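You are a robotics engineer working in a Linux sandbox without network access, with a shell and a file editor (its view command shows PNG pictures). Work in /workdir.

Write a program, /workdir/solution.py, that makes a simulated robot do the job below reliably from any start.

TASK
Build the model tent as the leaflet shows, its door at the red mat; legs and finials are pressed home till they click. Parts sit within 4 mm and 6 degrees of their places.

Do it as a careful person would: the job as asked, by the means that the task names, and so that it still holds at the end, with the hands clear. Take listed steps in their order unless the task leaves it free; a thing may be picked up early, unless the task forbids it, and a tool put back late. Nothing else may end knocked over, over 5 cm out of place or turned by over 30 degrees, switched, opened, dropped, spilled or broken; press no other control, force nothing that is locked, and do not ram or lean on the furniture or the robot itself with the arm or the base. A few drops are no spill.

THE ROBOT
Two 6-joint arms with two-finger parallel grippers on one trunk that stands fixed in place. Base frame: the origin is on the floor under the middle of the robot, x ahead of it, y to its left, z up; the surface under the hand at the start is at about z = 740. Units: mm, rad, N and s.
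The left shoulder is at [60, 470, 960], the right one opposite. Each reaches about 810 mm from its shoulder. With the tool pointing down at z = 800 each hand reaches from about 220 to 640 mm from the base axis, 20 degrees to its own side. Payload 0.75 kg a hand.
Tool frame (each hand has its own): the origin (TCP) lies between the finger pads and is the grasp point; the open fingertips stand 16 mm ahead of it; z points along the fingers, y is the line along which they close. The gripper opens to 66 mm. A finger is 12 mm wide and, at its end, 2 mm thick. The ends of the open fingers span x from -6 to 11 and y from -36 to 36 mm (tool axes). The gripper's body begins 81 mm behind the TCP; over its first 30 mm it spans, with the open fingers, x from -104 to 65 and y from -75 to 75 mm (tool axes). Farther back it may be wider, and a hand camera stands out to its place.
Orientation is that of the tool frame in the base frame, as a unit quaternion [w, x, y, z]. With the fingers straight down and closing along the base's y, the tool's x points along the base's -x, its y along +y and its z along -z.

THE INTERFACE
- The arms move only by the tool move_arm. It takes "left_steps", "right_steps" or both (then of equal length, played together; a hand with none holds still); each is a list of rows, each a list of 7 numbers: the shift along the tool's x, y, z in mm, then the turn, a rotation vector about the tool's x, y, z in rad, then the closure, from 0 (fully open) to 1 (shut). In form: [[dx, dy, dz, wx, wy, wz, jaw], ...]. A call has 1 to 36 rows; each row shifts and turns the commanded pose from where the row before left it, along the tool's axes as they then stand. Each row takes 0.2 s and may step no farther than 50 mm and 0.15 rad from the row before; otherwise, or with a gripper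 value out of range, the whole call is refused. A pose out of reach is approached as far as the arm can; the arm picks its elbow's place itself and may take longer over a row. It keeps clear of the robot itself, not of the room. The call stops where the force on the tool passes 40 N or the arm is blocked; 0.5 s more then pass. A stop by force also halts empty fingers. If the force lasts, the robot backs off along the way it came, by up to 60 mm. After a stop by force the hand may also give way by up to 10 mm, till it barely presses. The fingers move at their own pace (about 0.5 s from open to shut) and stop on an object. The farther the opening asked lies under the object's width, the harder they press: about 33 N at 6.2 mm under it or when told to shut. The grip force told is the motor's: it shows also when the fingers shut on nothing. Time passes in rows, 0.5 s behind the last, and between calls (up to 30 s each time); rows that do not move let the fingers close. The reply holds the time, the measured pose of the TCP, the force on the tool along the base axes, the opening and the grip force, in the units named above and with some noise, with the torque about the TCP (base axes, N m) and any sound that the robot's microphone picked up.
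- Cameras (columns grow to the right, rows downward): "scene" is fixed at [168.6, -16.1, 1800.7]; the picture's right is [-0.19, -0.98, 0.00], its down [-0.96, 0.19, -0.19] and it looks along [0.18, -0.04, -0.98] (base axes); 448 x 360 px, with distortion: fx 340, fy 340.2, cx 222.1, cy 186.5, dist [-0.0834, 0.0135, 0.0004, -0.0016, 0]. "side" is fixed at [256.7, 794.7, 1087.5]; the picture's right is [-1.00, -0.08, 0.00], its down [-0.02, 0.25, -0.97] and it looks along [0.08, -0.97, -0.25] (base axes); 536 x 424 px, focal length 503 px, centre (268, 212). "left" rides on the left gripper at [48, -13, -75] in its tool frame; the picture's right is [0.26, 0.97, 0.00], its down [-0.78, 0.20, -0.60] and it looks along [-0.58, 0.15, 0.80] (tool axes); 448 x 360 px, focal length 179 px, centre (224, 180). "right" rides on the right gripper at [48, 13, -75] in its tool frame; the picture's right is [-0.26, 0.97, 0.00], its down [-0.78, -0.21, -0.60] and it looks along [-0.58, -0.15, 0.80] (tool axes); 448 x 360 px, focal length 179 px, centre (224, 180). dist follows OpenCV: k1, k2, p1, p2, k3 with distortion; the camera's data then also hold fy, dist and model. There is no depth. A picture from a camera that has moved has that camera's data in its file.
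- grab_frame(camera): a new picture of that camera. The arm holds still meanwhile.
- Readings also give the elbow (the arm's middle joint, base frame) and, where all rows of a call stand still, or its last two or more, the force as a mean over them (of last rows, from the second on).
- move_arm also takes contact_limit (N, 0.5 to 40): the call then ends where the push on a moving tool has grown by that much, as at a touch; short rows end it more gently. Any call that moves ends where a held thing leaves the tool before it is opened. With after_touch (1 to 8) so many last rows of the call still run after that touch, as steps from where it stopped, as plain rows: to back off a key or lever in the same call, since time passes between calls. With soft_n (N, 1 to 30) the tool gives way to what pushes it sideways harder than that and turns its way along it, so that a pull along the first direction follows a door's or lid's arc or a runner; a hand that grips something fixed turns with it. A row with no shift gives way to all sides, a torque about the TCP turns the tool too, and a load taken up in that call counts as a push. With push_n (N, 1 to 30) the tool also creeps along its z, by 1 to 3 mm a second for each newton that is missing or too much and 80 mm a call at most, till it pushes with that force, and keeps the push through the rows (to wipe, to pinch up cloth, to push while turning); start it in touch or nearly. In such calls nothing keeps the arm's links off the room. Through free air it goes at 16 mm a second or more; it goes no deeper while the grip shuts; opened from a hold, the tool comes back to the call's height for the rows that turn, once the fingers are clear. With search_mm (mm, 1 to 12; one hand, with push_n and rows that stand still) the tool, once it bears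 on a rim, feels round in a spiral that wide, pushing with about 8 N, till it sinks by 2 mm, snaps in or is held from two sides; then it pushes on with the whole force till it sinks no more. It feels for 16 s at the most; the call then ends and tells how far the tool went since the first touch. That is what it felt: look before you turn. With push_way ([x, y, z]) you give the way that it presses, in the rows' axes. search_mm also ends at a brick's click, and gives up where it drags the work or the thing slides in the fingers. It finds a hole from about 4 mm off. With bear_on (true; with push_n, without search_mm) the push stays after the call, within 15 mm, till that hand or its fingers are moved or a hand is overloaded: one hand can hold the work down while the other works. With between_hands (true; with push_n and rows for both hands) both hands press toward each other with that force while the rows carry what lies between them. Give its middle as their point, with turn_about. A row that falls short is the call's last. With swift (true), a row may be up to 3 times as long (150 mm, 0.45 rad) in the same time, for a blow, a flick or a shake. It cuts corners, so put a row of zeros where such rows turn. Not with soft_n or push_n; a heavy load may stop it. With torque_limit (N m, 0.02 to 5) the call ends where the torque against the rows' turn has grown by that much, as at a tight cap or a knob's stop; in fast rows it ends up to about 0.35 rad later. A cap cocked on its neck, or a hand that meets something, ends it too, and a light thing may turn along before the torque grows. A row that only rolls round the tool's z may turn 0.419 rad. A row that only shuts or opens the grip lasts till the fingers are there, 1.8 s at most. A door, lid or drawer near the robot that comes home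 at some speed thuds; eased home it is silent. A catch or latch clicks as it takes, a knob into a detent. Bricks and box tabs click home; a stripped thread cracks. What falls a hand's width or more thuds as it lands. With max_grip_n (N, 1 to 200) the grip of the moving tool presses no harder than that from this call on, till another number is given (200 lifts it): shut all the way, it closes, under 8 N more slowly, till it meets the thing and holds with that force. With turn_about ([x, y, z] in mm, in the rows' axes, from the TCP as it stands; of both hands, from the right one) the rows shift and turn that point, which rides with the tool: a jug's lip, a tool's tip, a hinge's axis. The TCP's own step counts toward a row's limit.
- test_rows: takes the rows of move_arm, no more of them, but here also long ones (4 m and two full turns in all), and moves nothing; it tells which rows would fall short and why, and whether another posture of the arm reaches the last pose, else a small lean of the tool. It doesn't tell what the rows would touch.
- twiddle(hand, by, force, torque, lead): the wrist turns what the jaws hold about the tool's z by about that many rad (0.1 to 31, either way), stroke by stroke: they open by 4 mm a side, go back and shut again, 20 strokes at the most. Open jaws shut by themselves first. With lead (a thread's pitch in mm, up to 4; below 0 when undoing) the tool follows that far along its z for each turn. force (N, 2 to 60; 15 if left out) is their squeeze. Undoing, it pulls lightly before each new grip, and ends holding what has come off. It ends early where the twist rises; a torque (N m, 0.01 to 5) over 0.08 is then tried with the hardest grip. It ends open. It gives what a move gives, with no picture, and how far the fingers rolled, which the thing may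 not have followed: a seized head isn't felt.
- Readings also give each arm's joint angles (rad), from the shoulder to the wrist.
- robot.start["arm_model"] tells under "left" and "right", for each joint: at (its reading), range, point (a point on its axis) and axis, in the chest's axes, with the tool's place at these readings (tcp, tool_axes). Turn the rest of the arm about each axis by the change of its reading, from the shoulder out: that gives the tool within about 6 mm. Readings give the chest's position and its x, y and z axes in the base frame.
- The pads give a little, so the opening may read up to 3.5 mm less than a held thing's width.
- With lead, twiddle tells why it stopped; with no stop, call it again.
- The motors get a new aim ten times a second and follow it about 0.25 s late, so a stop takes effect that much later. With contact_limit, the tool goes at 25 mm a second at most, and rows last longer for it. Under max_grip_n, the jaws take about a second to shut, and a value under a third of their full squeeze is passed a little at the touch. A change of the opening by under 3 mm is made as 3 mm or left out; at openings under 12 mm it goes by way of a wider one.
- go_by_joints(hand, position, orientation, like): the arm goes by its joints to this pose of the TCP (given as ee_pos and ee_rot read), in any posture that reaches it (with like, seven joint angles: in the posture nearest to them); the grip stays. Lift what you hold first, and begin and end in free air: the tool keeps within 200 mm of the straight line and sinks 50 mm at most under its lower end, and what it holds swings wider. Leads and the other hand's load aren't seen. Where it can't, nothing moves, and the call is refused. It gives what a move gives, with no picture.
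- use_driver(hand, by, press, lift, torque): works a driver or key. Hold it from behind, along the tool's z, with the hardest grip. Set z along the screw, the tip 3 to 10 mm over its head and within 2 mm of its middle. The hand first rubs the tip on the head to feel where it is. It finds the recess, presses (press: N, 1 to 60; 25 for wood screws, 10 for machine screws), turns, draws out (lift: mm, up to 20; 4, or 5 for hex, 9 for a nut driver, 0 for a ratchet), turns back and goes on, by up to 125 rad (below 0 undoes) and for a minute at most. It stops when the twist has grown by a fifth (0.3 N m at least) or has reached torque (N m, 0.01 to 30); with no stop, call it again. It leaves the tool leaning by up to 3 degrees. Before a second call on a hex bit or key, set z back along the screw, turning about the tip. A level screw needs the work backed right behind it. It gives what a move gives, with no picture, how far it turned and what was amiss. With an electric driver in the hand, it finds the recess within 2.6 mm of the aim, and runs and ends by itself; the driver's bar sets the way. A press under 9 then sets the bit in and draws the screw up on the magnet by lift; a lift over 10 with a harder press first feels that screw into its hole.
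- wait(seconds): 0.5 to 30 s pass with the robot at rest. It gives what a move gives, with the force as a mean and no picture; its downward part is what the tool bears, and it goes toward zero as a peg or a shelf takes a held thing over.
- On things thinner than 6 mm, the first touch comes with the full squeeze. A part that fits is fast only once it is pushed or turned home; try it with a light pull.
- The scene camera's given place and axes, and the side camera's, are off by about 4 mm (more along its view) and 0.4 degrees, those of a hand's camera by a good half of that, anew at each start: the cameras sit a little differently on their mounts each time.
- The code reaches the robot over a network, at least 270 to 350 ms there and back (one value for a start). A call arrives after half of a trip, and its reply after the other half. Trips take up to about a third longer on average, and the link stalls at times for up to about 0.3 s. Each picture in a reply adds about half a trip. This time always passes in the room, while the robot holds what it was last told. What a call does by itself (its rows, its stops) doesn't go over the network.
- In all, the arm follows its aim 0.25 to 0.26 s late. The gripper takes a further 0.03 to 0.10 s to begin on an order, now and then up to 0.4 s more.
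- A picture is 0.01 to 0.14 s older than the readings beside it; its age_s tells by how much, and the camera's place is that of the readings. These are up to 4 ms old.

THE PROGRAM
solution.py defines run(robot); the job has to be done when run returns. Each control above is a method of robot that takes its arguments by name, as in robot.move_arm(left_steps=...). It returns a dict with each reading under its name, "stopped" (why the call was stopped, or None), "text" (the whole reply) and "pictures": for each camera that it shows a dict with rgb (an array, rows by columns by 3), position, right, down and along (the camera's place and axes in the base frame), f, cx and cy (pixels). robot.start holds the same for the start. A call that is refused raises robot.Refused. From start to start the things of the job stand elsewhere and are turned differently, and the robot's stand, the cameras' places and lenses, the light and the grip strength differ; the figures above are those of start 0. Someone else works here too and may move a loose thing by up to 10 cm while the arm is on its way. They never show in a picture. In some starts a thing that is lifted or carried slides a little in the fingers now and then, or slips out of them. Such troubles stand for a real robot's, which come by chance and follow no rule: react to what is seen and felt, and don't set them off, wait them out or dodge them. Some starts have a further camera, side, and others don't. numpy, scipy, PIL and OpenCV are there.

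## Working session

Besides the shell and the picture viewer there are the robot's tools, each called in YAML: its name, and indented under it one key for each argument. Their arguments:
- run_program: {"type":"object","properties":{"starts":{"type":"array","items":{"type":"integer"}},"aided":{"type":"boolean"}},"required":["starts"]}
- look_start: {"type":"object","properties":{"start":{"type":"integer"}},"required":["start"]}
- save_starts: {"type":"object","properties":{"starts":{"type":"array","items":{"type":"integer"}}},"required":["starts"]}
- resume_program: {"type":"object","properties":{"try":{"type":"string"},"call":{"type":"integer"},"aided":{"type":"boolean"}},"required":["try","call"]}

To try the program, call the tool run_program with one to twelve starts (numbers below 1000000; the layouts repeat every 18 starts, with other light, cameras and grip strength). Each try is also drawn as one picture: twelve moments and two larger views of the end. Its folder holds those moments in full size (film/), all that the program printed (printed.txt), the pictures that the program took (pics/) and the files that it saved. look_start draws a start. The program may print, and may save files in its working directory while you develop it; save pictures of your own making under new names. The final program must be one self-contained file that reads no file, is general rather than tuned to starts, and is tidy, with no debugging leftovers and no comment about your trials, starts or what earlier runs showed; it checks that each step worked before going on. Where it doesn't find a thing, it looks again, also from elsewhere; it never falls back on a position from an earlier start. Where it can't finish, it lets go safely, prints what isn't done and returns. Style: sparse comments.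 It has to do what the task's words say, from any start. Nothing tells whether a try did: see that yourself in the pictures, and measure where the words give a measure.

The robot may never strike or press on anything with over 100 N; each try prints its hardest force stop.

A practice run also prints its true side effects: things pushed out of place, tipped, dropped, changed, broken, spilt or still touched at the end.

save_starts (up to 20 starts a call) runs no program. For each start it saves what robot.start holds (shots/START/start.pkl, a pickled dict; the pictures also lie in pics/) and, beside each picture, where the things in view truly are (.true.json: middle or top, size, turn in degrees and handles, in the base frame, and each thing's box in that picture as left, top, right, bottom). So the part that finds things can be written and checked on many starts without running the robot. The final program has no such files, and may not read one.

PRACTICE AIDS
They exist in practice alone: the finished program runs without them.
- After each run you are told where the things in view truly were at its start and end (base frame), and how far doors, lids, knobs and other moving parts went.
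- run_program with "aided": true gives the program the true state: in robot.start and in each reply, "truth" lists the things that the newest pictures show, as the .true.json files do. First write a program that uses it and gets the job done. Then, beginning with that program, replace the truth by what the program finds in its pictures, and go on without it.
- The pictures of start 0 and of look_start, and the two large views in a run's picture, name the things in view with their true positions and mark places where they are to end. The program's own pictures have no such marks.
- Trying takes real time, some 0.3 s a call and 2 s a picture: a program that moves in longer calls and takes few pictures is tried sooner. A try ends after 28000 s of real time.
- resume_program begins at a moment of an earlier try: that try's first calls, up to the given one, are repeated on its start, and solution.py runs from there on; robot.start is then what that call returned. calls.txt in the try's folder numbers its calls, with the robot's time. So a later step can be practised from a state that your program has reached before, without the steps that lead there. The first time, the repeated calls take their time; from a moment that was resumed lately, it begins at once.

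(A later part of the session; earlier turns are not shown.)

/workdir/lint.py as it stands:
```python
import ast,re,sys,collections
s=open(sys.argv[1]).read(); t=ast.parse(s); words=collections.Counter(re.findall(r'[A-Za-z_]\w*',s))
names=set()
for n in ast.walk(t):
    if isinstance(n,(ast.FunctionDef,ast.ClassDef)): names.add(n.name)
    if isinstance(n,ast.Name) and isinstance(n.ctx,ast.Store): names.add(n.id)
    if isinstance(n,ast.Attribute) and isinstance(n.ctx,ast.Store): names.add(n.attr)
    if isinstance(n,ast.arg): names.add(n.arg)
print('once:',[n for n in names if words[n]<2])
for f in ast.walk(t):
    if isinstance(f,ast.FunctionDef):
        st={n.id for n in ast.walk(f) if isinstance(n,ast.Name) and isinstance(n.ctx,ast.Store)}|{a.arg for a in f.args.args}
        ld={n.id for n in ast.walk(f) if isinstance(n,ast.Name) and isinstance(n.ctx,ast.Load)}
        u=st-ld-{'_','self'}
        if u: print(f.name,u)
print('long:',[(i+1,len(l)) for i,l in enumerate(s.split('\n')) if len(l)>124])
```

run_program:
  starts: [198,201,202,203,204,205,207,208,210,211,212,215]
  aided: false

```text
start 198: the program ran to its end; ended at 1372 s after 640 calls; force stops 0; side effects: none; picture: runs/025_start198/film.png
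truly, at the start (base frame, mm): model base middle [456.0, -87.0, 757.0], turned -32.0 degrees; end wall middle [490.0, -346.0, 791.0], turned -87.0 degrees; end wall middle [528.0, -344.0, 791.0], turned -87.0 degrees; door wall middle [566.0, -342.0, 791.0], turned -87.0 degrees; window wall middle [604.0, -340.0, 791.0], turned -87.0 degrees; gable frame middle [261.0, 208.0, 788.0], turned -5.0 degrees; gable frame middle [312.0, 203.0, 788.0], turned -5.0 degrees; ridge pole middle [352.0, -387.0, 746.0], turned -76.0 degrees; striped roof middle [519.0, 206.0, 778.0], turned 97.0 degrees; tent leg middle [253.0, -76.0, 800.0], turned -84.0 degrees; tent leg middle [258.0, -118.0, 800.0], turned -84.0 degrees; tent leg middle [263.0, -159.0, 800.0], turned -84.0 degrees; tent leg middle [268.0, -201.0, 800.0], turned -84.0 degrees; finial middle [290.0, -328.0, 748.0], turned 42.0 degrees; finial middle [222.0, -361.0, 748.0], turned -132.0 degrees; wall holder middle [547.0, -343.0, 752.0], turned -87.0 degrees
truly, at the end (base frame, mm): model base middle [457.0, -87.0, 757.0], turned -32.0 degrees; end wall middle [381.0, -39.0, 796.0], turned 58.0 degrees; end wall middle [534.0, -133.0, 796.0], turned 58.0 degrees; door wall middle [426.0, -138.0, 796.0], turned -32.0 degrees; window wall middle [489.0, -36.0, 796.0], turned 148.0 degrees; gable frame middle [381.0, -41.0, 879.0], turned 148.0 degrees; gable frame middle [534.0, -134.0, 879.0], turned -32.0 degrees; ridge pole middle [458.0, -87.0, 896.0], turned -31.0 degrees; striped roof middle [458.0, -88.0, 883.0], turned 149.0 degrees; tent leg middle [565.0, -83.0, 805.0], turned -14.0 degrees; tent leg middle [411.0, 11.0, 805.0], turned 13.0 degrees; tent leg middle [502.0, -185.0, 805.0],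 turned 26.0 degrees; tent leg middle [349.0, -91.0, 805.0], turned -136.0 degrees; finial middle [382.0, -41.0, 919.0], turned -147.0 degrees; finial middle [535.0, -135.0, 919.0], turned -108.0 degrees; gable holder middle [286.0, 205.0, 751.0], turned -95.0 degrees
The tent is built.

start 201: the program ran to its end; ended at 1304 s after 512 calls; force stops 0; side effects: none; picture: runs/025_start201/film.png
truly, at the start (base frame, mm): model base middle [498.0, 34.0, 757.0], turned 12.0 degrees; end wall middle [394.0, -286.0, 791.0], turned -114.0 degrees; end wall middle [429.0, -301.0, 791.0], turned -114.0 degrees; door wall middle [463.0, -317.0, 791.0], turned -114.0 degrees; window wall middle [498.0, -332.0, 791.0], turned -114.0 degrees; gable frame middle [314.0, 282.0, 788.0], turned 28.0 degrees; gable frame middle [360.0, 306.0, 788.0], turned 28.0 degrees; ridge pole middle [507.0, -110.0, 746.0], turned 179.0 degrees; striped roof middle [542.0, 338.0, 778.0], turned 83.0 degrees; tent leg middle [291.0, 155.0, 800.0], turned -88.0 degrees; tent leg middle [292.0, 113.0, 800.0], turned -88.0 degrees; tent leg middle [293.0, 71.0, 800.0], turned -88.0 degrees; tent leg middle [294.0, 29.0, 800.0], turned -88.0 degrees; finial middle [289.0, -101.0, 748.0], turned 146.0 degrees; finial middle [563.0, -167.0, 748.0], turned -130.0 degrees; gable holder middle [337.0, 294.0, 751.0], turned -62.0 degrees
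truly, at the end (base frame, mm): model base middle [465.0, 88.0, 757.0], turned 12.0 degrees; end wall middle [553.0, 106.0, 796.0], turned -78.0 degrees; end wall middle [377.0, 70.0, 796.0], turned -78.0 degrees; door wall middle [478.0, 30.0, 796.0], turned -168.0 degrees; window wall middle [453.0, 147.0, 796.0], turned 12.0 degrees; gable frame middle [377.0, 70.0, 879.0], turned 12.0 degrees; gable frame middle [553.0, 106.0, 879.0], turned -168.0 degrees; ridge pole middle [465.0, 87.0, 896.0], turned -168.0 degrees; striped roof middle [464.0, 88.0, 883.0], turned -168.0 degrees; tent leg middle [365.0, 129.0, 805.0], turned -34.0 degrees; tent leg middle [389.0, 11.0, 805.0], turned 175.0 degrees; tent leg middle [541.0, 165.0, 805.0], turned -169.0 degrees; tent leg middle [565.0, 48.0, 805.0], turned -138.0 degrees; finial middle [552.0, 106.0, 919.0], turned -108.0 degrees; finial middle [377.0, 70.0, 919.0], turned -154.0 degrees; gable holder middle [338.0, 294.0, 751.0], turned -62.0 degrees
Setback: the finial has moved
The tent is built.

start 202: the program ran to its end; ended at 1345 s after 545 calls; force stops 0; side effects: none; picture: runs/025_start202/film.png
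truly, at the start (base frame, mm): model base middle [506.0, -55.0, 757.0], turned -52.0 degrees; end wall middle [436.0, -335.0, 791.0], turned -83.0 degrees; end wall middle [473.0, -331.0, 791.0], turned -83.0 degrees; door wall middle [511.0, -326.0, 791.0], turned -83.0 degrees; window wall middle [549.0, -321.0, 791.0], turned -83.0 degrees; gable frame middle [333.0, 250.0, 788.0], turned 3.0 degrees; gable frame middle [384.0, 253.0, 788.0], turned 3.0 degrees; ridge pole middle [350.0, -429.0, 746.0], turned -112.0 degrees; striped roof middle [635.0, 294.0, 778.0], turned -14.0 degrees; tent leg middle [296.0, 68.0, 800.0], turned -99.0 degrees; tent leg middle [290.0, 26.0, 800.0], turned -99.0 degrees; tent leg middle [284.0, -15.0, 800.0], turned -99.0 degrees; tent leg middle [278.0, -57.0, 800.0], turned -99.0 degrees; finial middle [274.0, -225.0, 748.0], turned -49.0 degrees; finial middle [627.0, -378.0, 748.0], turned -146.0 degrees; leg holder middle [287.0, 6.0, 753.0], turned -99.0 degrees
truly, at the end (base frame, mm): model base middle [455.0, -18.0, 757.0], turned -96.0 degrees; end wall middle [463.0, 72.0, 796.0], turned -6.0 degrees; end wall middle [445.0, -107.0, 796.0], turned -6.0 degrees; door wall middle [395.0, -12.0, 796.0], turned 84.0 degrees; window wall middle [514.0, -24.0, 796.0], turned -96.0 degrees; gable frame middle [464.0, 71.0, 879.0], turned -96.0 degrees; gable frame middle [445.0, -107.0, 879.0], turned 84.0 degrees; ridge pole middle [454.0, -19.0, 896.0], turned 84.0 degrees; striped roof middle [454.0, -18.0, 883.0], turned -96.0 degrees; tent leg middle [523.0, 66.0, 805.0], turned 9.0 degrees; tent leg middle [505.0, -113.0, 805.0], turned -140.0 degrees; tent leg middle [404.0, 78.0, 805.0], turned -97.0 degrees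; tent leg middle [386.0, -101.0, 805.0], turned 144.0 degrees; finial middle [445.0, -108.0, 919.0], turned -73.0 degrees; finial middle [464.0, 71.0, 919.0], turned -176.0 degrees; gable holder middle [359.0, 251.0, 751.0], turned -87.0 degrees
Setback: the finial does not reach its place in this grip
The tent is built.

start 203: the program ran to its end; ended at 1174 s after 483 calls; force stops 0; side effects: none; picture: runs/025_start203/film.png
truly, at the start (base frame, mm): model base middle [458.0, -125.0, 757.0], turned 173.0 degrees; end wall middle [495.0, -316.0, 791.0], turned -98.0 degrees; end wall middle [532.0, -321.0, 791.0], turned -98.0 degrees; door wall middle [570.0, -326.0, 791.0], turned -98.0 degrees; window wall middle [608.0, -331.0, 791.0], turned -98.0 degrees; gable frame middle [238.0, 181.0, 788.0], turned -6.0 degrees; gable frame middle [289.0, 175.0, 788.0], turned -6.0 degrees; ridge pole middle [306.0, -353.0, 746.0], turned 93.0 degrees; striped roof middle [485.0, 184.0, 778.0], turned -172.0 degrees; tent leg middle [276.0, -28.0, 800.0], turned -95.0 degrees; tent leg middle [272.0, -70.0, 800.0], turned -95.0 degrees; tent leg middle [269.0, -112.0, 800.0], turned -95.0 degrees; tent leg middle [265.0, -153.0, 800.0], turned -95.0 degrees; finial middle [407.0, -293.0, 748.0], turned 122.0 degrees; finial middle [377.0, -420.0, 748.0], turned 162.0 degrees; gable holder middle [264.0, 178.0, 751.0], turned -96.0 degrees
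truly, at the end (base frame, mm): model base middle [457.0, -126.0, 757.0], turned 173.0 degrees; end wall middle [546.0, -138.0, 796.0], turned 83.0 degrees; end wall middle [368.0, -116.0, 796.0], turned -97.0 degrees; door wall middle [464.0, -66.0, 796.0], turned 173.0 degrees; window wall middle [450.0, -186.0, 796.0], turned -7.0 degrees; gable frame middle [547.0, -137.0, 879.0], turned -7.0 degrees; gable frame middle [368.0, -115.0, 879.0], turned -7.0 degrees; ridge pole middle [457.0, -125.0, 896.0], turned 173.0 degrees; striped roof middle [458.0, -125.0, 883.0], turned -7.0 degrees; tent leg middle [554.0, -77.0, 805.0], turned -20.0 degrees; tent leg middle [539.0, -196.0, 805.0], turned -8.0 degrees; tent leg middle [375.0, -55.0, 805.0], turned 9.0 degrees; tent leg middle [361.0, -175.0, 805.0], turned -96.0 degrees; finial middle [368.0, -115.0, 919.0], turned 170.0 degrees; finial middle [547.0, -137.0, 919.0], turned -81.0 degrees; wall holder middle [550.0, -323.0, 752.0], turned -98.0 degrees
Setback: the finial has moved
The tent is built.

start 204: the program ran to its end; ended at 1245 s after 517 calls; force stops 0; side effects: none; picture: runs/025_start204/film.png
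truly, at the start (base frame, mm): model base middle [515.0, 15.0, 757.0], turned 174.0 degrees; end wall middle [403.0, -209.0, 791.0], turned -75.0 degrees; end wall middle [439.0, -199.0, 791.0], turned -75.0 degrees; door wall middle [476.0, -189.0, 791.0], turned -75.0 degrees; window wall middle [513.0, -179.0, 791.0], turned -75.0 degrees; gable frame middle [302.0, 282.0, 788.0], turned -16.0 degrees; gable frame middle [352.0, 268.0, 788.0], turned -16.0 degrees; ridge pole middle [448.0, -339.0, 746.0], turned 164.0 degrees; striped roof middle [551.0, 277.0, 778.0], turned -95.0 degrees; tent leg middle [282.0, 2.0, 800.0], turned -87.0 degrees; tent leg middle [284.0, -40.0, 800.0], turned -87.0 degrees; tent leg middle [287.0, -81.0, 800.0], turned -87.0 degrees; tent leg middle [289.0, -123.0, 800.0], turned -87.0 degrees; finial middle [600.0, -168.0, 748.0], turned -73.0 degrees; finial middle [577.0, -261.0, 748.0], turned 122.0 degrees; gable holder middle [327.0, 275.0, 751.0], turned -106.0 degrees
truly, at the end (base frame, mm): model base middle [444.0, 60.0, 757.0], turned 146.0 degrees; end wall middle [370.0, 111.0, 796.0], turned -124.0 degrees; end wall middle [518.0, 10.0, 796.0], turned -124.0 degrees; door wall middle [478.0, 109.0, 796.0], turned -34.0 degrees; window wall middle [410.0, 9.0, 796.0], turned -34.0 degrees; gable frame middle [369.0, 110.0, 879.0], turned 146.0 degrees; gable frame middle [518.0, 9.0, 879.0], turned -34.0 degrees; ridge pole middle [443.0, 60.0, 896.0], turned 146.0 degrees; striped roof middle [444.0, 59.0, 883.0], turned -34.0 degrees; tent leg middle [552.0, 58.0, 805.0], turned 25.0 degrees; tent leg middle [484.0, -41.0, 805.0], turned -18.0 degrees; tent leg middle [403.0, 160.0, 805.0], turned -154.0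 degrees; tent leg middle [335.0, 61.0, 805.0], turned -168.0 degrees; finial middle [758.0, -151.0, 748.0], turned 147.0 degrees; finial middle [370.0, 110.0, 919.0], turned -169.0 degrees; gable holder middle [328.0, 275.0, 751.0], turned -106.0 degrees
Setback: the finial has left the fingers
Setback: no grip serves for the finial
Setback: no grip serves for the finial
Setback: no grip serves for the finial
Setback: no grip serves for the finial
Not in place: finial

start 205: the program ran to its end; ended at 1299 s after 525 calls; force stops 0; side effects: none; picture: runs/025_start205/film.png
truly, at the start (base frame, mm): model base middle [459.0, 80.0, 757.0], turned -164.0 degrees; end wall middle [472.0, -259.0, 791.0], turned -56.0 degrees; end wall middle [504.0, -238.0, 791.0], turned -56.0 degrees; door wall middle [535.0, -217.0, 791.0], turned -56.0 degrees; window wall middle [567.0, -196.0, 791.0], turned -56.0 degrees; gable frame middle [238.0, 317.0, 788.0], turned 9.0 degrees; gable frame middle [290.0, 326.0, 788.0], turned 9.0 degrees; ridge pole middle [353.0, -249.0, 746.0], turned -105.0 degrees; striped roof middle [474.0, 347.0, 778.0], turned 68.0 degrees; tent leg middle [222.0, 57.0, 800.0], turned -92.0 degrees; tent leg middle [220.0, 15.0, 800.0], turned -92.0 degrees; tent leg middle [219.0, -27.0, 800.0], turned -92.0 degrees; tent leg middle [218.0, -69.0, 800.0], turned -92.0 degrees; finial middle [362.0, -116.0, 748.0], turned -133.0 degrees; finial middle [244.0, -202.0, 748.0], turned 148.0 degrees; gable holder middle [264.0, 322.0, 751.0], turned -81.0 degrees
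truly, at the end (base frame, mm): model base middle [459.0, 81.0, 757.0], turned -164.0 degrees; end wall middle [546.0, 106.0, 796.0], turned 106.0 degrees; end wall middle [373.0, 56.0, 796.0], turned 106.0 degrees; door wall middle [442.0, 138.0, 796.0], turned -164.0 degrees; window wall middle [477.0, 23.0, 796.0], turned 16.0 degrees; gable frame middle [372.0, 55.0, 879.0], turned 16.0 degrees; gable frame middle [545.0, 106.0, 879.0], turned -164.0 degrees; ridge pole middle [458.0, 80.0, 896.0], turned -164.0 degrees; striped roof middle [458.0, 81.0, 883.0], turned -164.0 degrees; tent leg middle [562.0, 48.0, 805.0], turned 15.0 degrees; tent leg middle [390.0, -2.0, 805.0], turned -29.0 degrees; tent leg middle [529.0, 163.0, 805.0], turned 30.0 degrees; tent leg middle [356.0, 113.0, 805.0], turned 36.0 degrees; finial middle [372.0, 55.0, 919.0], turned -147.0 degrees; finial middle [544.0, 105.0, 919.0], turned -99.0 degrees; gable holder middle [268.0, 320.0, 751.0], turned -81.0 degrees
The tent is built.

start 207: the program ran to its end; ended at 1247 s after 543 calls; force stops 0; side effects: none; picture: runs/025_start207/film.png
truly, at the start (base frame, mm): model base middle [469.0, 18.0, 757.0], turned 92.0 degrees; end wall middle [429.0, -306.0, 791.0], turned -72.0 degrees; end wall middle [466.0, -294.0, 791.0], turned -72.0 degrees; door wall middle [502.0, -282.0, 791.0], turned -72.0 degrees; window wall middle [538.0, -270.0, 791.0], turned -72.0 degrees; gable frame middle [270.0, 246.0, 788.0], turned -1.0 degrees; gable frame middle [322.0, 246.0, 788.0], turned -1.0 degrees; ridge pole middle [289.0, -299.0, 746.0], turned -60.0 degrees; striped roof middle [548.0, 291.0, 778.0], turned 83.0 degrees; tent leg middle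 [239.0, 106.0, 800.0], turned -52.0 degrees; tent leg middle [265.0, 73.0, 800.0], turned -52.0 degrees; tent leg middle [291.0, 40.0, 800.0], turned -52.0 degrees; tent leg middle [317.0, 8.0, 800.0], turned -52.0 degrees; finial middle [306.0, -130.0, 748.0], turned -176.0 degrees; finial middle [368.0, -145.0, 748.0], turned 92.0 degrees; gable holder middle [296.0, 246.0, 751.0], turned -91.0 degrees
truly, at the end (base frame, mm): model base middle [469.0, 17.0, 757.0], turned 92.0 degrees; end wall middle [465.0, 108.0, 796.0], turned 2.0 degrees; end wall middle [472.0, -72.0, 796.0], turned 2.0 degrees; door wall middle [529.0, 19.0, 796.0], turned -88.0 degrees; window wall middle [409.0, 16.0, 796.0], turned -88.0 degrees; gable frame middle [466.0, 107.0, 879.0], turned -88.0 degrees; gable frame middle [472.0, -72.0, 879.0], turned 92.0 degrees; ridge pole middle [469.0, 18.0, 896.0], turned -88.0 degrees; striped roof middle [470.0, 17.0, 883.0], turned 92.0 degrees; tent leg middle [526.0, 109.0, 805.0], turned 107.0 degrees; tent leg middle [406.0, 105.0, 805.0], turned -119.0 degrees; tent leg middle [412.0, -75.0, 805.0], turned -133.0 degrees; tent leg middle [532.0, -70.0, 805.0], turned -133.0 degrees; finial middle [466.0, 107.0, 919.0], turned -142.0 degrees; finial middle [472.0, -72.0, 919.0], turned 176.0 degrees; gable holder middle [299.0, 243.0, 751.0], turned -91.0 degrees
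Setback: the finial has moved
The tent is built.

start 208: the program ran to its end; ended at 1240 s after 497 calls; force stops 0; side effects: none; picture: runs/025_start208/film.png
truly, at the start (base frame, mm): model base middle [468.0, 49.0, 757.0], turned 12.0 degrees; end wall middle [448.0, -176.0, 791.0], turned -108.0 degrees; end wall middle [484.0, -187.0, 791.0], turned -108.0 degrees; door wall middle [520.0, -199.0, 791.0], turned -108.0 degrees; window wall middle [556.0, -211.0, 791.0], turned -108.0 degrees; gable frame middle [247.0, 275.0, 788.0], turned -4.0 degrees; gable frame middle [299.0, 272.0, 788.0], turned -4.0 degrees; ridge pole middle [387.0, -357.0, 746.0], turned 173.0 degrees; striped roof middle [491.0, 303.0, 778.0], turned -88.0 degrees; tent leg middle [241.0, 113.0, 800.0], turned -91.0 degrees; tent leg middle [240.0, 71.0, 800.0], turned -91.0 degrees; tent leg middle [239.0, 29.0, 800.0], turned -91.0 degrees; tent leg middle [238.0, -13.0, 800.0], turned -91.0 degrees; finial middle [250.0, -114.0, 748.0], turned -129.0 degrees; finial middle [351.0, -126.0, 748.0], turned 64.0 degrees; gable holder middle [273.0, 274.0, 751.0], turned -94.0 degrees
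truly, at the end (base frame, mm): model base middle [468.0, 49.0, 757.0], turned 13.0 degrees; end wall middle [556.0, 67.0, 796.0], turned -78.0 degrees; end wall middle [380.0, 30.0, 796.0], turned -78.0 degrees; door wall middle [481.0, -10.0, 796.0], turned -167.0 degrees; window wall middle [454.0, 107.0, 796.0], turned -168.0 degrees; gable frame middle [379.0, 29.0, 879.0], turned -167.0 degrees; gable frame middle [555.0, 68.0, 879.0], turned 13.0 degrees; ridge pole middle [467.0, 48.0, 896.0], turned -167.0 degrees; striped roof middle [466.0, 48.0, 883.0], turned 13.0 degrees; tent leg middle [569.0, 10.0, 805.0], turned -3.0 degrees; tent leg middle [543.0, 127.0, 805.0], turned 27.0 degrees; tent leg middle [367.0, 88.0, 805.0], turned -106.0 degrees; tent leg middle [393.0, -29.0, 805.0], turned 133.0 degrees; finial middle [378.0, 29.0, 919.0], turned -159.0 degrees; finial middle [554.0, 68.0, 919.0], turned -80.0 degrees; gable holder middle [274.0, 272.0, 751.0], turned -94.0 degrees
Setback: the finial has moved
Setback: the finial has moved
The tent is built.

start 210: the program ran to its end; ended at 1115 s after 458 calls; force stops 0; side effects: none; picture: runs/025_start210/film.png
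truly, at the start (base frame, mm): model base middle [429.0, -111.0, 757.0], turned -2.0 degrees; end wall middle [415.0, -415.0, 791.0], turned -90.0 degrees; end wall middle [453.0, -415.0, 791.0], turned -90.0 degrees; door wall middle [491.0, -415.0, 791.0], turned -90.0 degrees; window wall middle [529.0, -415.0, 791.0], turned -90.0 degrees; gable frame middle [263.0, 131.0, 788.0], turned -17.0 degrees; gable frame middle [312.0, 116.0, 788.0], turned -17.0 degrees; ridge pole middle [276.0, -382.0, 746.0], turned -54.0 degrees; striped roof middle [510.0, 203.0, 778.0], turned 180.0 degrees; tent leg middle [237.0, -121.0, 800.0], turned -90.0 degrees; tent leg middle [237.0, -163.0, 800.0], turned -90.0 degrees; tent leg middle [237.0, -205.0, 800.0], turned -90.0 degrees; tent leg middle [237.0, -247.0, 800.0], turned -90.0 degrees; finial middle [373.0, -396.0, 748.0], turned -102.0 degrees; finial middle [612.0, -431.0, 748.0], turned -88.0 degrees; gable holder middle [288.0, 124.0, 751.0], turned -107.0 degrees
truly, at the end (base frame, mm): model base middle [428.0, -112.0, 757.0], turned -3.0 degrees; end wall middle [338.0, -107.0, 796.0], turned -93.0 degrees; end wall middle [518.0, -117.0, 796.0], turned 88.0 degrees; door wall middle [425.0, -172.0, 796.0], turned 177.0 degrees; window wall middle [430.0, -52.0, 796.0], turned -3.0 degrees; gable frame middle [338.0, -108.0, 879.0], turned -3.0 degrees; gable frame middle [518.0, -116.0, 879.0], turned -3.0 degrees; ridge pole middle [428.0, -111.0, 896.0], turned 177.0 degrees; striped roof middle [428.0, -111.0, 883.0], turned -3.0 degrees; tent leg middle [515.0, -176.0, 805.0], turned 28.0 degrees; tent leg middle [335.0, -168.0, 805.0], turned -78.0 degrees; tent leg middle [341.0, -48.0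, 805.0], turned 177.0 degrees; tent leg middle [521.0, -56.0, 805.0], turned 163.0 degrees; finial middle [518.0, -116.0, 919.0], turned -115.0 degrees; finial middle [339.0, -108.0, 919.0], turned 166.0 degrees; wall holder middle [468.0, -415.0, 752.0], turned -91.0 degrees
The tent is built.

start 211: the program ran to its end; ended at 1313 s after 549 calls; force stops 0; side effects: none; picture: runs/025_start211/film.png
truly, at the start (base frame, mm): model base middle [467.0, -21.0, 757.0], turned -94.0 degrees; end wall middle [434.0, -271.0, 791.0], turned -84.0 degrees; end wall middle [472.0, -268.0, 791.0], turned -84.0 degrees; door wall middle [510.0, -264.0, 791.0], turned -84.0 degrees; window wall middle [548.0, -260.0, 791.0], turned -84.0 degrees; gable frame middle [300.0, 258.0, 788.0], turned 7.0 degrees; gable frame middle [351.0, 264.0, 788.0], turned 7.0 degrees; ridge pole middle [380.0, -384.0, 746.0], turned -94.0 degrees; striped roof middle [568.0, 359.0, 778.0], turned -19.0 degrees; tent leg middle [301.0, 64.0, 800.0], turned -79.0 degrees; tent leg middle [309.0, 23.0, 800.0], turned -79.0 degrees; tent leg middle [317.0, -18.0, 800.0], turned -79.0 degrees; tent leg middle [325.0, -59.0, 800.0], turned -79.0 degrees; finial middle [284.0, -148.0, 748.0], turned -91.0 degrees; finial middle [337.0, -191.0, 748.0], turned 158.0 degrees; gable holder middle [325.0, 261.0, 751.0], turned -83.0 degrees
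truly, at the end (base frame, mm): model base middle [467.0, -21.0, 757.0], turned -94.0 degrees; end wall middle [472.0, 69.0, 796.0], turned -4.0 degrees; end wall middle [461.0, -111.0, 796.0], turned -4.0 degrees; door wall middle [407.0, -18.0, 796.0], turned -94.0 degrees; window wall middle [527.0, -23.0, 796.0], turned -94.0 degrees; gable frame middle [473.0, 69.0, 879.0], turned -94.0 degrees; gable frame middle [461.0, -111.0, 879.0], turned 86.0 degrees; ridge pole middle [466.0, -20.0, 896.0], turned 86.0 degrees; striped roof middle [467.0, -20.0, 883.0], turned -94.0 degrees; tent leg middle [533.0, 65.0, 805.0], turned 24.0 degrees; tent leg middle [413.0, 73.0, 805.0], turned -19.0 degrees; tent leg middle [401.0, -106.0, 805.0], turned 40.0 degrees; tent leg middle [521.0, -114.0, 805.0], turned 175.0 degrees; finial middle [473.0, 69.0, 919.0], turned -175.0 degrees; finial middle [461.0, -111.0, 919.0], turned -68.0 degrees; gable holder middle [328.0, 260.0, 751.0], turned -83.0 degrees
Setback: the finial is not where it was
Setback: the finial has moved
The tent is built.

start 212: the program ran to its end; ended at 1146 s after 485 calls; force stops 0; side effects: none; picture: runs/025_start212/film.png
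truly, at the start (base frame, mm): model base middle [432.0, -8.0, 757.0], turned -174.0 degrees; end wall middle [416.0, -287.0, 791.0], turned -99.0 degrees; end wall middle [454.0, -293.0, 791.0], turned -99.0 degrees; door wall middle [491.0, -299.0, 791.0], turned -99.0 degrees; window wall middle [529.0, -305.0, 791.0], turned -99.0 degrees; gable frame middle [250.0, 208.0, 788.0], turned -3.0 degrees; gable frame middle [302.0, 206.0, 788.0], turned -3.0 degrees; ridge pole middle [357.0, -258.0, 746.0], turned -86.0 degrees; striped roof middle [468.0, 279.0, 778.0], turned -107.0 degrees; tent leg middle [227.0, 57.0, 800.0], turned -80.0 degrees; tent leg middle [235.0, 15.0, 800.0], turned -80.0 degrees; tent leg middle [242.0, -26.0, 800.0], turned -80.0 degrees; tent leg middle [249.0, -68.0, 800.0], turned -80.0 degrees; finial middle [257.0, -293.0, 748.0], turned -120.0 degrees; finial middle [630.0, -310.0, 748.0], turned 90.0 degrees; gable holder middle [276.0, 207.0, 751.0], turned -93.0 degrees
truly, at the end (base frame, mm): model base middle [433.0, -8.0, 757.0], turned -174.0 degrees; end wall middle [343.0, -17.0, 796.0], turned -84.0 degrees; end wall middle [522.0, 2.0, 796.0], turned -84.0 degrees; door wall middle [428.0, 51.0, 796.0], turned -174.0 degrees; window wall middle [437.0, -68.0, 796.0], turned -174.0 degrees; gable frame middle [343.0, -18.0, 879.0], turned -174.0 degrees; gable frame middle [522.0, 1.0, 879.0], turned 6.0 degrees; ridge pole middle [433.0, -8.0, 896.0], turned 6.0 degrees; striped roof middle [432.0, -7.0, 883.0], turned 6.0 degrees; tent leg middle [516.0, 61.0, 805.0], turned 37.0 degrees; tent leg middle [337.0, 42.0, 805.0], turned 63.0 degrees; tent leg middle [349.0, -77.0, 805.0], turned -68.0 degrees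; tent leg middle [528.0, -59.0, 805.0], turned 157.0 degrees; finial middle [522.0, 1.0, 919.0], turned -114.0 degrees; finial middle [343.0, -18.0, 919.0], turned -165.0 degrees; wall holder middle [473.0, -296.0, 752.0], turned -99.0 degrees
The tent is built.

start 215: the program ran to its end; ended at 1548 s after 653 calls; force stops 0; side effects: none; picture: runs/025_start215/film.png
truly, at the start (base frame, mm): model base middle [593.0, 81.0, 757.0], turned 103.0 degrees; end wall middle [567.0, -237.0, 791.0], turned -99.0 degrees; end wall middle [604.0, -243.0, 791.0], turned -99.0 degrees; door wall middle [642.0, -249.0, 791.0], turned -99.0 degrees; window wall middle [679.0, -255.0, 791.0], turned -99.0 degrees; gable frame middle [385.0, 356.0, 788.0], turned 15.0 degrees; gable frame middle [436.0, 370.0, 788.0], turned 15.0 degrees; ridge pole middle [487.0, -331.0, 746.0], turned 93.0 degrees; striped roof middle [611.0, 385.0, 778.0], turned -83.0 degrees; tent leg middle [364.0, 122.0, 800.0], turned -76.0 degrees; tent leg middle [374.0, 81.0, 800.0], turned -76.0 degrees; tent leg middle [383.0, 40.0, 800.0], turned -76.0 degrees; tent leg middle [393.0, -1.0, 800.0], turned -76.0 degrees; finial middle [367.0, -191.0, 748.0], turned -48.0 degrees; finial middle [323.0, -246.0, 748.0], turned 88.0 degrees; leg holder middle [378.0, 60.0, 753.0], turned -76.0 degrees
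truly, at the end (base frame, mm): model base middle [524.0, 133.0, 757.0], turned -165.0 degrees; end wall middle [437.0, 112.0, 796.0], turned -75.0 degrees; end wall middle [611.0, 156.0, 796.0], turned -75.0 degrees; door wall middle [510.0, 191.0, 796.0], turned 15.0 degrees; window wall middle [539.0, 75.0, 796.0], turned 15.0 degrees; gable frame middle [438.0, 111.0, 879.0], turned -165.0 degrees; gable frame middle [612.0, 156.0, 879.0], turned 15.0 degrees; ridge pole middle [525.0, 133.0, 896.0], turned -166.0 degrees; striped roof middle [525.0, 133.0, 883.0], turned 14.0 degrees; tent leg middle [626.0, 98.0, 805.0], turned 17.0 degrees; tent leg middle [596.0, 214.0, 805.0], turned 29.0 degrees; tent leg middle [452.0, 53.0, 805.0], turned -31.0 degrees; tent leg middle [422.0, 169.0, 805.0], turned -150.0 degrees; finial middle [439.0, 111.0, 919.0], turned -88.0 degrees; finial middle [613.0, 156.0, 919.0], turned 120.0 degrees; gable holder middle [411.0, 363.0, 751.0], turned -75.0 degrees
The tent is built.
```

```bash
cd /workdir && cmp solution.py sol_025.py && echo same && wc -l solution.py && python lint.py solution.py; ls runs/025_start204; tail -40 runs/025_start204/printed.txt; tail -60 runs/025_start204/calls.txt
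```

```text
same
2039 solution.py
once: ['run']
long: []
calls.txt
film
film.png
pics
printed.txt
solution.py
Setback: the finial has left the fingers
Setback: no grip serves for the finial
Setback: no grip serves for the finial
Setback: no grip serves for the finial
Setback: no grip serves for the finial
Not in place: finial
458 1099.5 s move_arm
459 1101.5 s move_arm
460 1102.7 s move_arm
461 1104.7 s move_arm
462 1107.6 s move_arm
463 1107.9 s grab_frame
464 1108.4 s grab_frame
465 1117.3 s move_arm
466 1120.5 s move_arm
467 1128.6 s move_arm
468 1130.3 s move_arm
469 1130.6 s grab_frame
470 1133.4 s move_arm
471 1133.7 s grab_frame
472 1136.7 s move_arm
473 1137.0 s grab_frame
474 1139.1 s move_arm
475 1141.9 s move_arm
476 1142.3 s grab_frame
477 1150.8 s move_arm
478 1153.9 s move_arm
479 1159.0 s move_arm
480 1159.3 s grab_frame
481 1159.8 s grab_frame
482 1162.0 s move_arm
483 1162.3 s grab_frame
484 1162.8 s grab_frame
485 1164.8 s move_arm
486 1166.4 s move_arm
487 1168.1 s move_arm
488 1170.1 s move_arm
489 1172.3 s move_arm
490 1174.3 s move_arm
491 1175.7 s move_arm
492 1177.8 s move_arm
493 1180.6 s move_arm
494 1180.9 s grab_frame
495 1181.4 s grab_frame
496 1186.9 s move_arm
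497 1194.0 s move_arm
498 1194.3 s grab_frame
499 1197.2 s move_arm
500 1197.5 s grab_frame
501 1200.3 s move_arm
502 1200.6 s grab_frame
503 1202.7 s move_arm
504 1205.8 s move_arm
505 1206.1 s grab_frame
506 1212.3 s move_arm
507 1214.2 s move_arm
508 1215.3 s go_by_joints
509 1220.9 s move_arm
510 1221.2 s grab_frame
511 1224.6 s move_arm
512 1225.0 s grab_frame
513 1234.5 s move_arm
514 1239.5 s move_arm
515 1239.8 s grab_frame
516 1242.3 s grab_frame
517 1244.8 s grab_frame
```

```bash
cd /workdir && cat runs/025_start204/printed.txt | head -50; ls runs/025_start204/pics | tail -70; cat src/k_build.py 2>/dev/null | head -400; ls src
```

```text
Setback: the finial has left the fingers
Setback: no grip serves for the finial
Setback: no grip serves for the finial
Setback: no grip serves for the finial
Setback: no grip serves for the finial
Not in place: finial
468_right.json
468_right.png
469_left.json
469_left.png
480_right.json
480_right.png
481_left.json
481_left.png
486_left.json
486_left.png
488_left.json
488_left.png
490_left.json
490_left.png
495_left.json
495_left.png
499_right.json
499_right.png
500_left.json
500_left.png
502_right.json
502_right.png
503_left.json
503_left.png
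508_right.json
508_right.png
509_left.json
509_left.png
518_right.json
518_right.png
519_left.json
519_left.png
524_right.json
524_right.png
526_right.json
526_right.png
528_right.json
528_right.png
531_right.json
531_right.png
535_left.json
535_left.png
536_right.json
536_right.png
539_left.json
539_left.png
540_right.json
540_right.png
550_left.json
550_left.png
551_right.json
551_right.png
554_right.json
554_right.png
556_right.json
556_right.png
558_right.json
558_right.png
561_right.json
561_right.png
567_right.json
567_right.png
569_right.json
569_right.png
572_scene.json
572_scene.png
573_scene.json
573_scene.png
574_scene.json
574_scene.png
from j_hand import *
# ---------------------------------------------------------------- the job


class Builder(Handler):
    def __init__(self, robot):
        super().__init__(robot)
        self.filled, self.homes, self.origins, self.hauled = {}, {}, {}, {}
        self.doubted, self.cleared, self.slot = set(), set(), None

    @property
    def base(self):
        return next((body for body in self.world.bodies() if body.kind == 'base'), None)

    def open_slots(self, steps=1):
        left = [[slot for slot in step if slot not in self.filled] for step in STEPS]
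        return sum([slots for slots in left if slots][:steps], [])

    def loose(self, name):
        return [body for body in self.world.bodies()
                if body.kind == name and body not in self.filled.values() and not body.lost]

    def suppliers(self, name):
        """The arms that can come by a part of this kind, if need be from the other hand."""
        kind = KINDS[name]
        sides = [side for side in SHOULDER if kind.faces or name == 'finial'
                 or any(spare(side, part.T @ kind.usual).max() > 8 for part in self.loose(name))]
        return sides or list(SHOULDER)

    def bring_near(self, demand):
        """Draws the base or a holder nearer if grips have less room than that, and tells whether it did."""
        slots = self.open_slots(len(STEPS))
        handles = [(RAIL, slot.T @ pose(EAST * k * (KINDS[slot.kind].keys[1, 0] - 20)), ())
                   for slot in slots if slot.kind in WALLS for k in (-1, 0, 1)]
        handles = handles or [(KINDS[part.kind], part.local, [part]) for part in self.filled.values()
                              if part.kind not in WALLS]
        needs = [(slot.T @ KINDS[slot.kind].usual, self.suppliers(slot.kind)) for slot in slots]
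        jobs = [(self.base, needs, handles, 400)]
        for holder in self.stands():
            parts = holder.family()[1:]
            if demand > 8 and holder is not self.base and any(part.kind == slots[0].kind for part in parts):
                jobs.append((holder, [(part.local @ KINDS[part.kind].usual, SHOULDER) for part in parts],
                             [(KINDS[part.kind], part.local, [part]) for part in parts], 40))
        for stand, needs, handles, limit in jobs:
            if ease(stand.T[None], needs)[1][0] < demand:
                pull = self.hauling(stand, needs, handles, min(limit - self.hauled.get(stand, 0), 220))
                if pull:
                    self.haul(stand, pull)
                    self.hauled[stand] = self.hauled.get(stand, 0) + max(norm((pull.poses[-1] - pull.poses[0])[:3, 3]), 30)
                    return True
        return False

    def make_room(self):
        """Moves a part away that the growing tent would block, and tells whether it did."""
        for part in self.stands():
            if part.kind not in ('finial', 'ridge pole') or part in self.cleared:
                continue
            later = [thing for thing in self.tent() if part.kind == 'finial' or thing[0] is SHAPES['gable frame']]
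            if not any(np.isfinite(costs[KINDS[part.kind].handy]).any() for *_, costs in self.offers([part], later)):
                slot = next(slot for slot in self.open_slots(len(STEPS)) if slot.kind == part.kind)
                plan = self.plan(slot, list(self.offers([part])), rest=True)
                if np.isfinite(plan.cost):
                    self.pick(plan.arm, part, plan.grip)
                    plan = self.plan(slot, list(self.offers([part])), rest=True)
                    self.lay_down(part.parent, plan.onward.T if plan.onward else self.origins[part][1])
                    self.cleared.add(part)
                    return True
        return False

    def plans(self, slots, parts, margin=4):
        """The places for which one of the parts can be fetched, each with its plan."""
        offers = {name: list(self.offers([part for part in parts if part.kind == name], margin=margin))
                  for name in {part.kind for part in parts}}
        plans = {slot: self.plan(slot, offers[slot.kind]) for slot in slots if slot.kind in offers}
        return {slot: plan for slot, plan in plans.items() if np.isfinite(plan.cost)}

    def begin(self):
        """Picks up a part that has gone astray, or else the one for the hardest of the open places."""
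        slots = [slot for slot in self.open_slots() if self.loose(slot.kind)]
        if not slots or not self.base:
            raise Stuck('a part is not in sight')
        parts = [part for name in {slot.kind for slot in slots} for part in self.loose(name)]
        strays = [part for part in parts if part.parent is self.base or (part in self.fallen and not part.parent)]
        plans, choose = self.plans(slots, strays), min
        if not plans:
            if self.bring_near(8) or self.make_room():
                return
            plans, choose = self.plans(slots, parts), max
            if len(plans) < len(slots) and self.bring_near(40):
                return
            plans = plans or self.plans(slots, parts, 2)
        if not plans:
            raise Stuck(f'no grip serves for the {slots[0].kind}')
        self.slot = choose(plans, key=lambda slot: plans[slot].cost)
        self.pick(*plans[self.slot][1:4])

    def put_back(self, arm):
        """Sets the held part down where it was taken from, or else as it hangs on a free spot."""
        part = arm.held
        kind, (stand, local) = KINDS[part.kind], self.origins[part]
        places = stand.T @ local @ kind.turns if stand else local[None]
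        if np.isfinite(rate(arm, kind, places @ inv(part.local), self.relief(margin=2), 35, 0)).any():
            if stand:
                self.seat(arm, stand, local)
            else:
                self.lay_down(arm, local)
        if arm.held:
            pts = part.shape.skin(12)
            spots = SPOTS @ shifted(part.T, -np.r_[part.T[:2, 3], apply(part.T, pts)[:, 2].min()])
            spots = spots[(self.relief(margin=20).clearance(spots, pts) > -2) & self.on_top(apply(spots, pts), 10)]
            self.lay_down(arm, spots[rate(arm, kind, spots @ inv(part.local), self.relief(), 35).argmin()])

    def support(self, slot):
        """A place on the base; a finial goes where its pin has come to stand."""
        pins = [apply(part.local, UP * 64) for part in self.filled.values() if part.kind == 'gable frame']
        if slot.kind != 'finial':
            return slot.T
        return flat(*min(pins, key=lambda pin: abs(pin[0] - slot.x))[:2], slot.z)

    def advance(self):
        """Does the next thing: makes room, picks a part, passes it on, lays it down or seats it."""
        arm = next((arm for arm in self.arms if arm.held), None)
        if arm is None:
            return self.begin()
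        part = arm.held
        plan = self.plan(self.slot, list(self.offers([part])))
        if not np.isfinite(plan.cost):
            self.put_back(arm)
            raise Setback(f'the {part.kind} does not reach its place in this grip')
        if isinstance(plan.onward, Passing):
            self.hand_over(arm, plan.onward)
        elif isinstance(plan.onward, Resting):
            self.lay_down(arm, plan.onward.T)
        elif self.seat(arm, self.base, self.support(self.slot)):
            self.filled[self.slot] = part
        elif not arm.held:
            raise Moved(f'the {part.kind} does not sit right')
        else:
            if self.origins[part][0] is None:
                self.put_back(arm)
            raise Setback(f'the {part.kind} does not go in')

    def free_hands(self):
        """Lifts the hands out of whatever they are among, and opens those that are shut on nothing."""
        for arm in self.arms:
            if arm.jaw > 0.99 and not arm.held and arm.opening > 1.3:
                arm.open_to(arm.opening + 16)
            if self.relief(margin=8).clearance(arm.T, self.outline_of(arm)) < 6:
                self.rise(arm)
            if arm.jaw > 0.99 and not arm.held:
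                arm.open_to(WIDE_OPEN)

    def recover(self, setback):
        self.free_hands()
        if not isinstance(setback, (Moved, Slipped)):
            self.review()
        for part in self.world.bodies():
            if part.lost:
                places = [(self.base, slot.T) for slot in self.open_slots() if slot.kind == part.kind]
                self.retrieve(part, places + self.homes.get(part, []))

    def prepare(self):
        for arm in self.arms:
            arm.jump(arm.solve(PARKED[arm.side]))
        self.survey(*self.look())
        for arm in self.arms:
            self.world.fit(self.look(arm)[0], arm.fingers)

    def build(self):
        action, patience = self.prepare, 14
        while self.open_slots() and patience > 0:
            try:
                action()
                action = self.advance
            except Setback as setback:
                print('Setback:', setback)
                action, patience = partial(self.recover, setback), patience - setback.weight

    def leave(self):
        """Puts down what a hand still holds, and draws both hands clear."""
        for _ in range(3):
            try:
                self.free_hands()
                for arm in self.arms:
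                    if arm.held:
                        self.put_back(arm)
                for arm in self.arms:
                    self.park(arm)
                return
            except Setback as setback:
                print('Setback:', setback)


def run(robot):
    builder = Builder(robot)
    try:
        builder.build()
    except (ArithmeticError, LookupError, ValueError, robot.Refused) as error:
        print('Cannot go on:', error)
    builder.leave()
    left = builder.open_slots(len(STEPS))
    print('Not in place: ' + ', '.join(slot.kind for slot in left) if left else 'The tent is built.')
__pycache__
a_geo.py
b_shapes.py
c_kin.py
d_view.py
e_world.py
f_arm.py
g_kit.py
h_site.py
i_plan.py
j_hand.py
k_build.py
```

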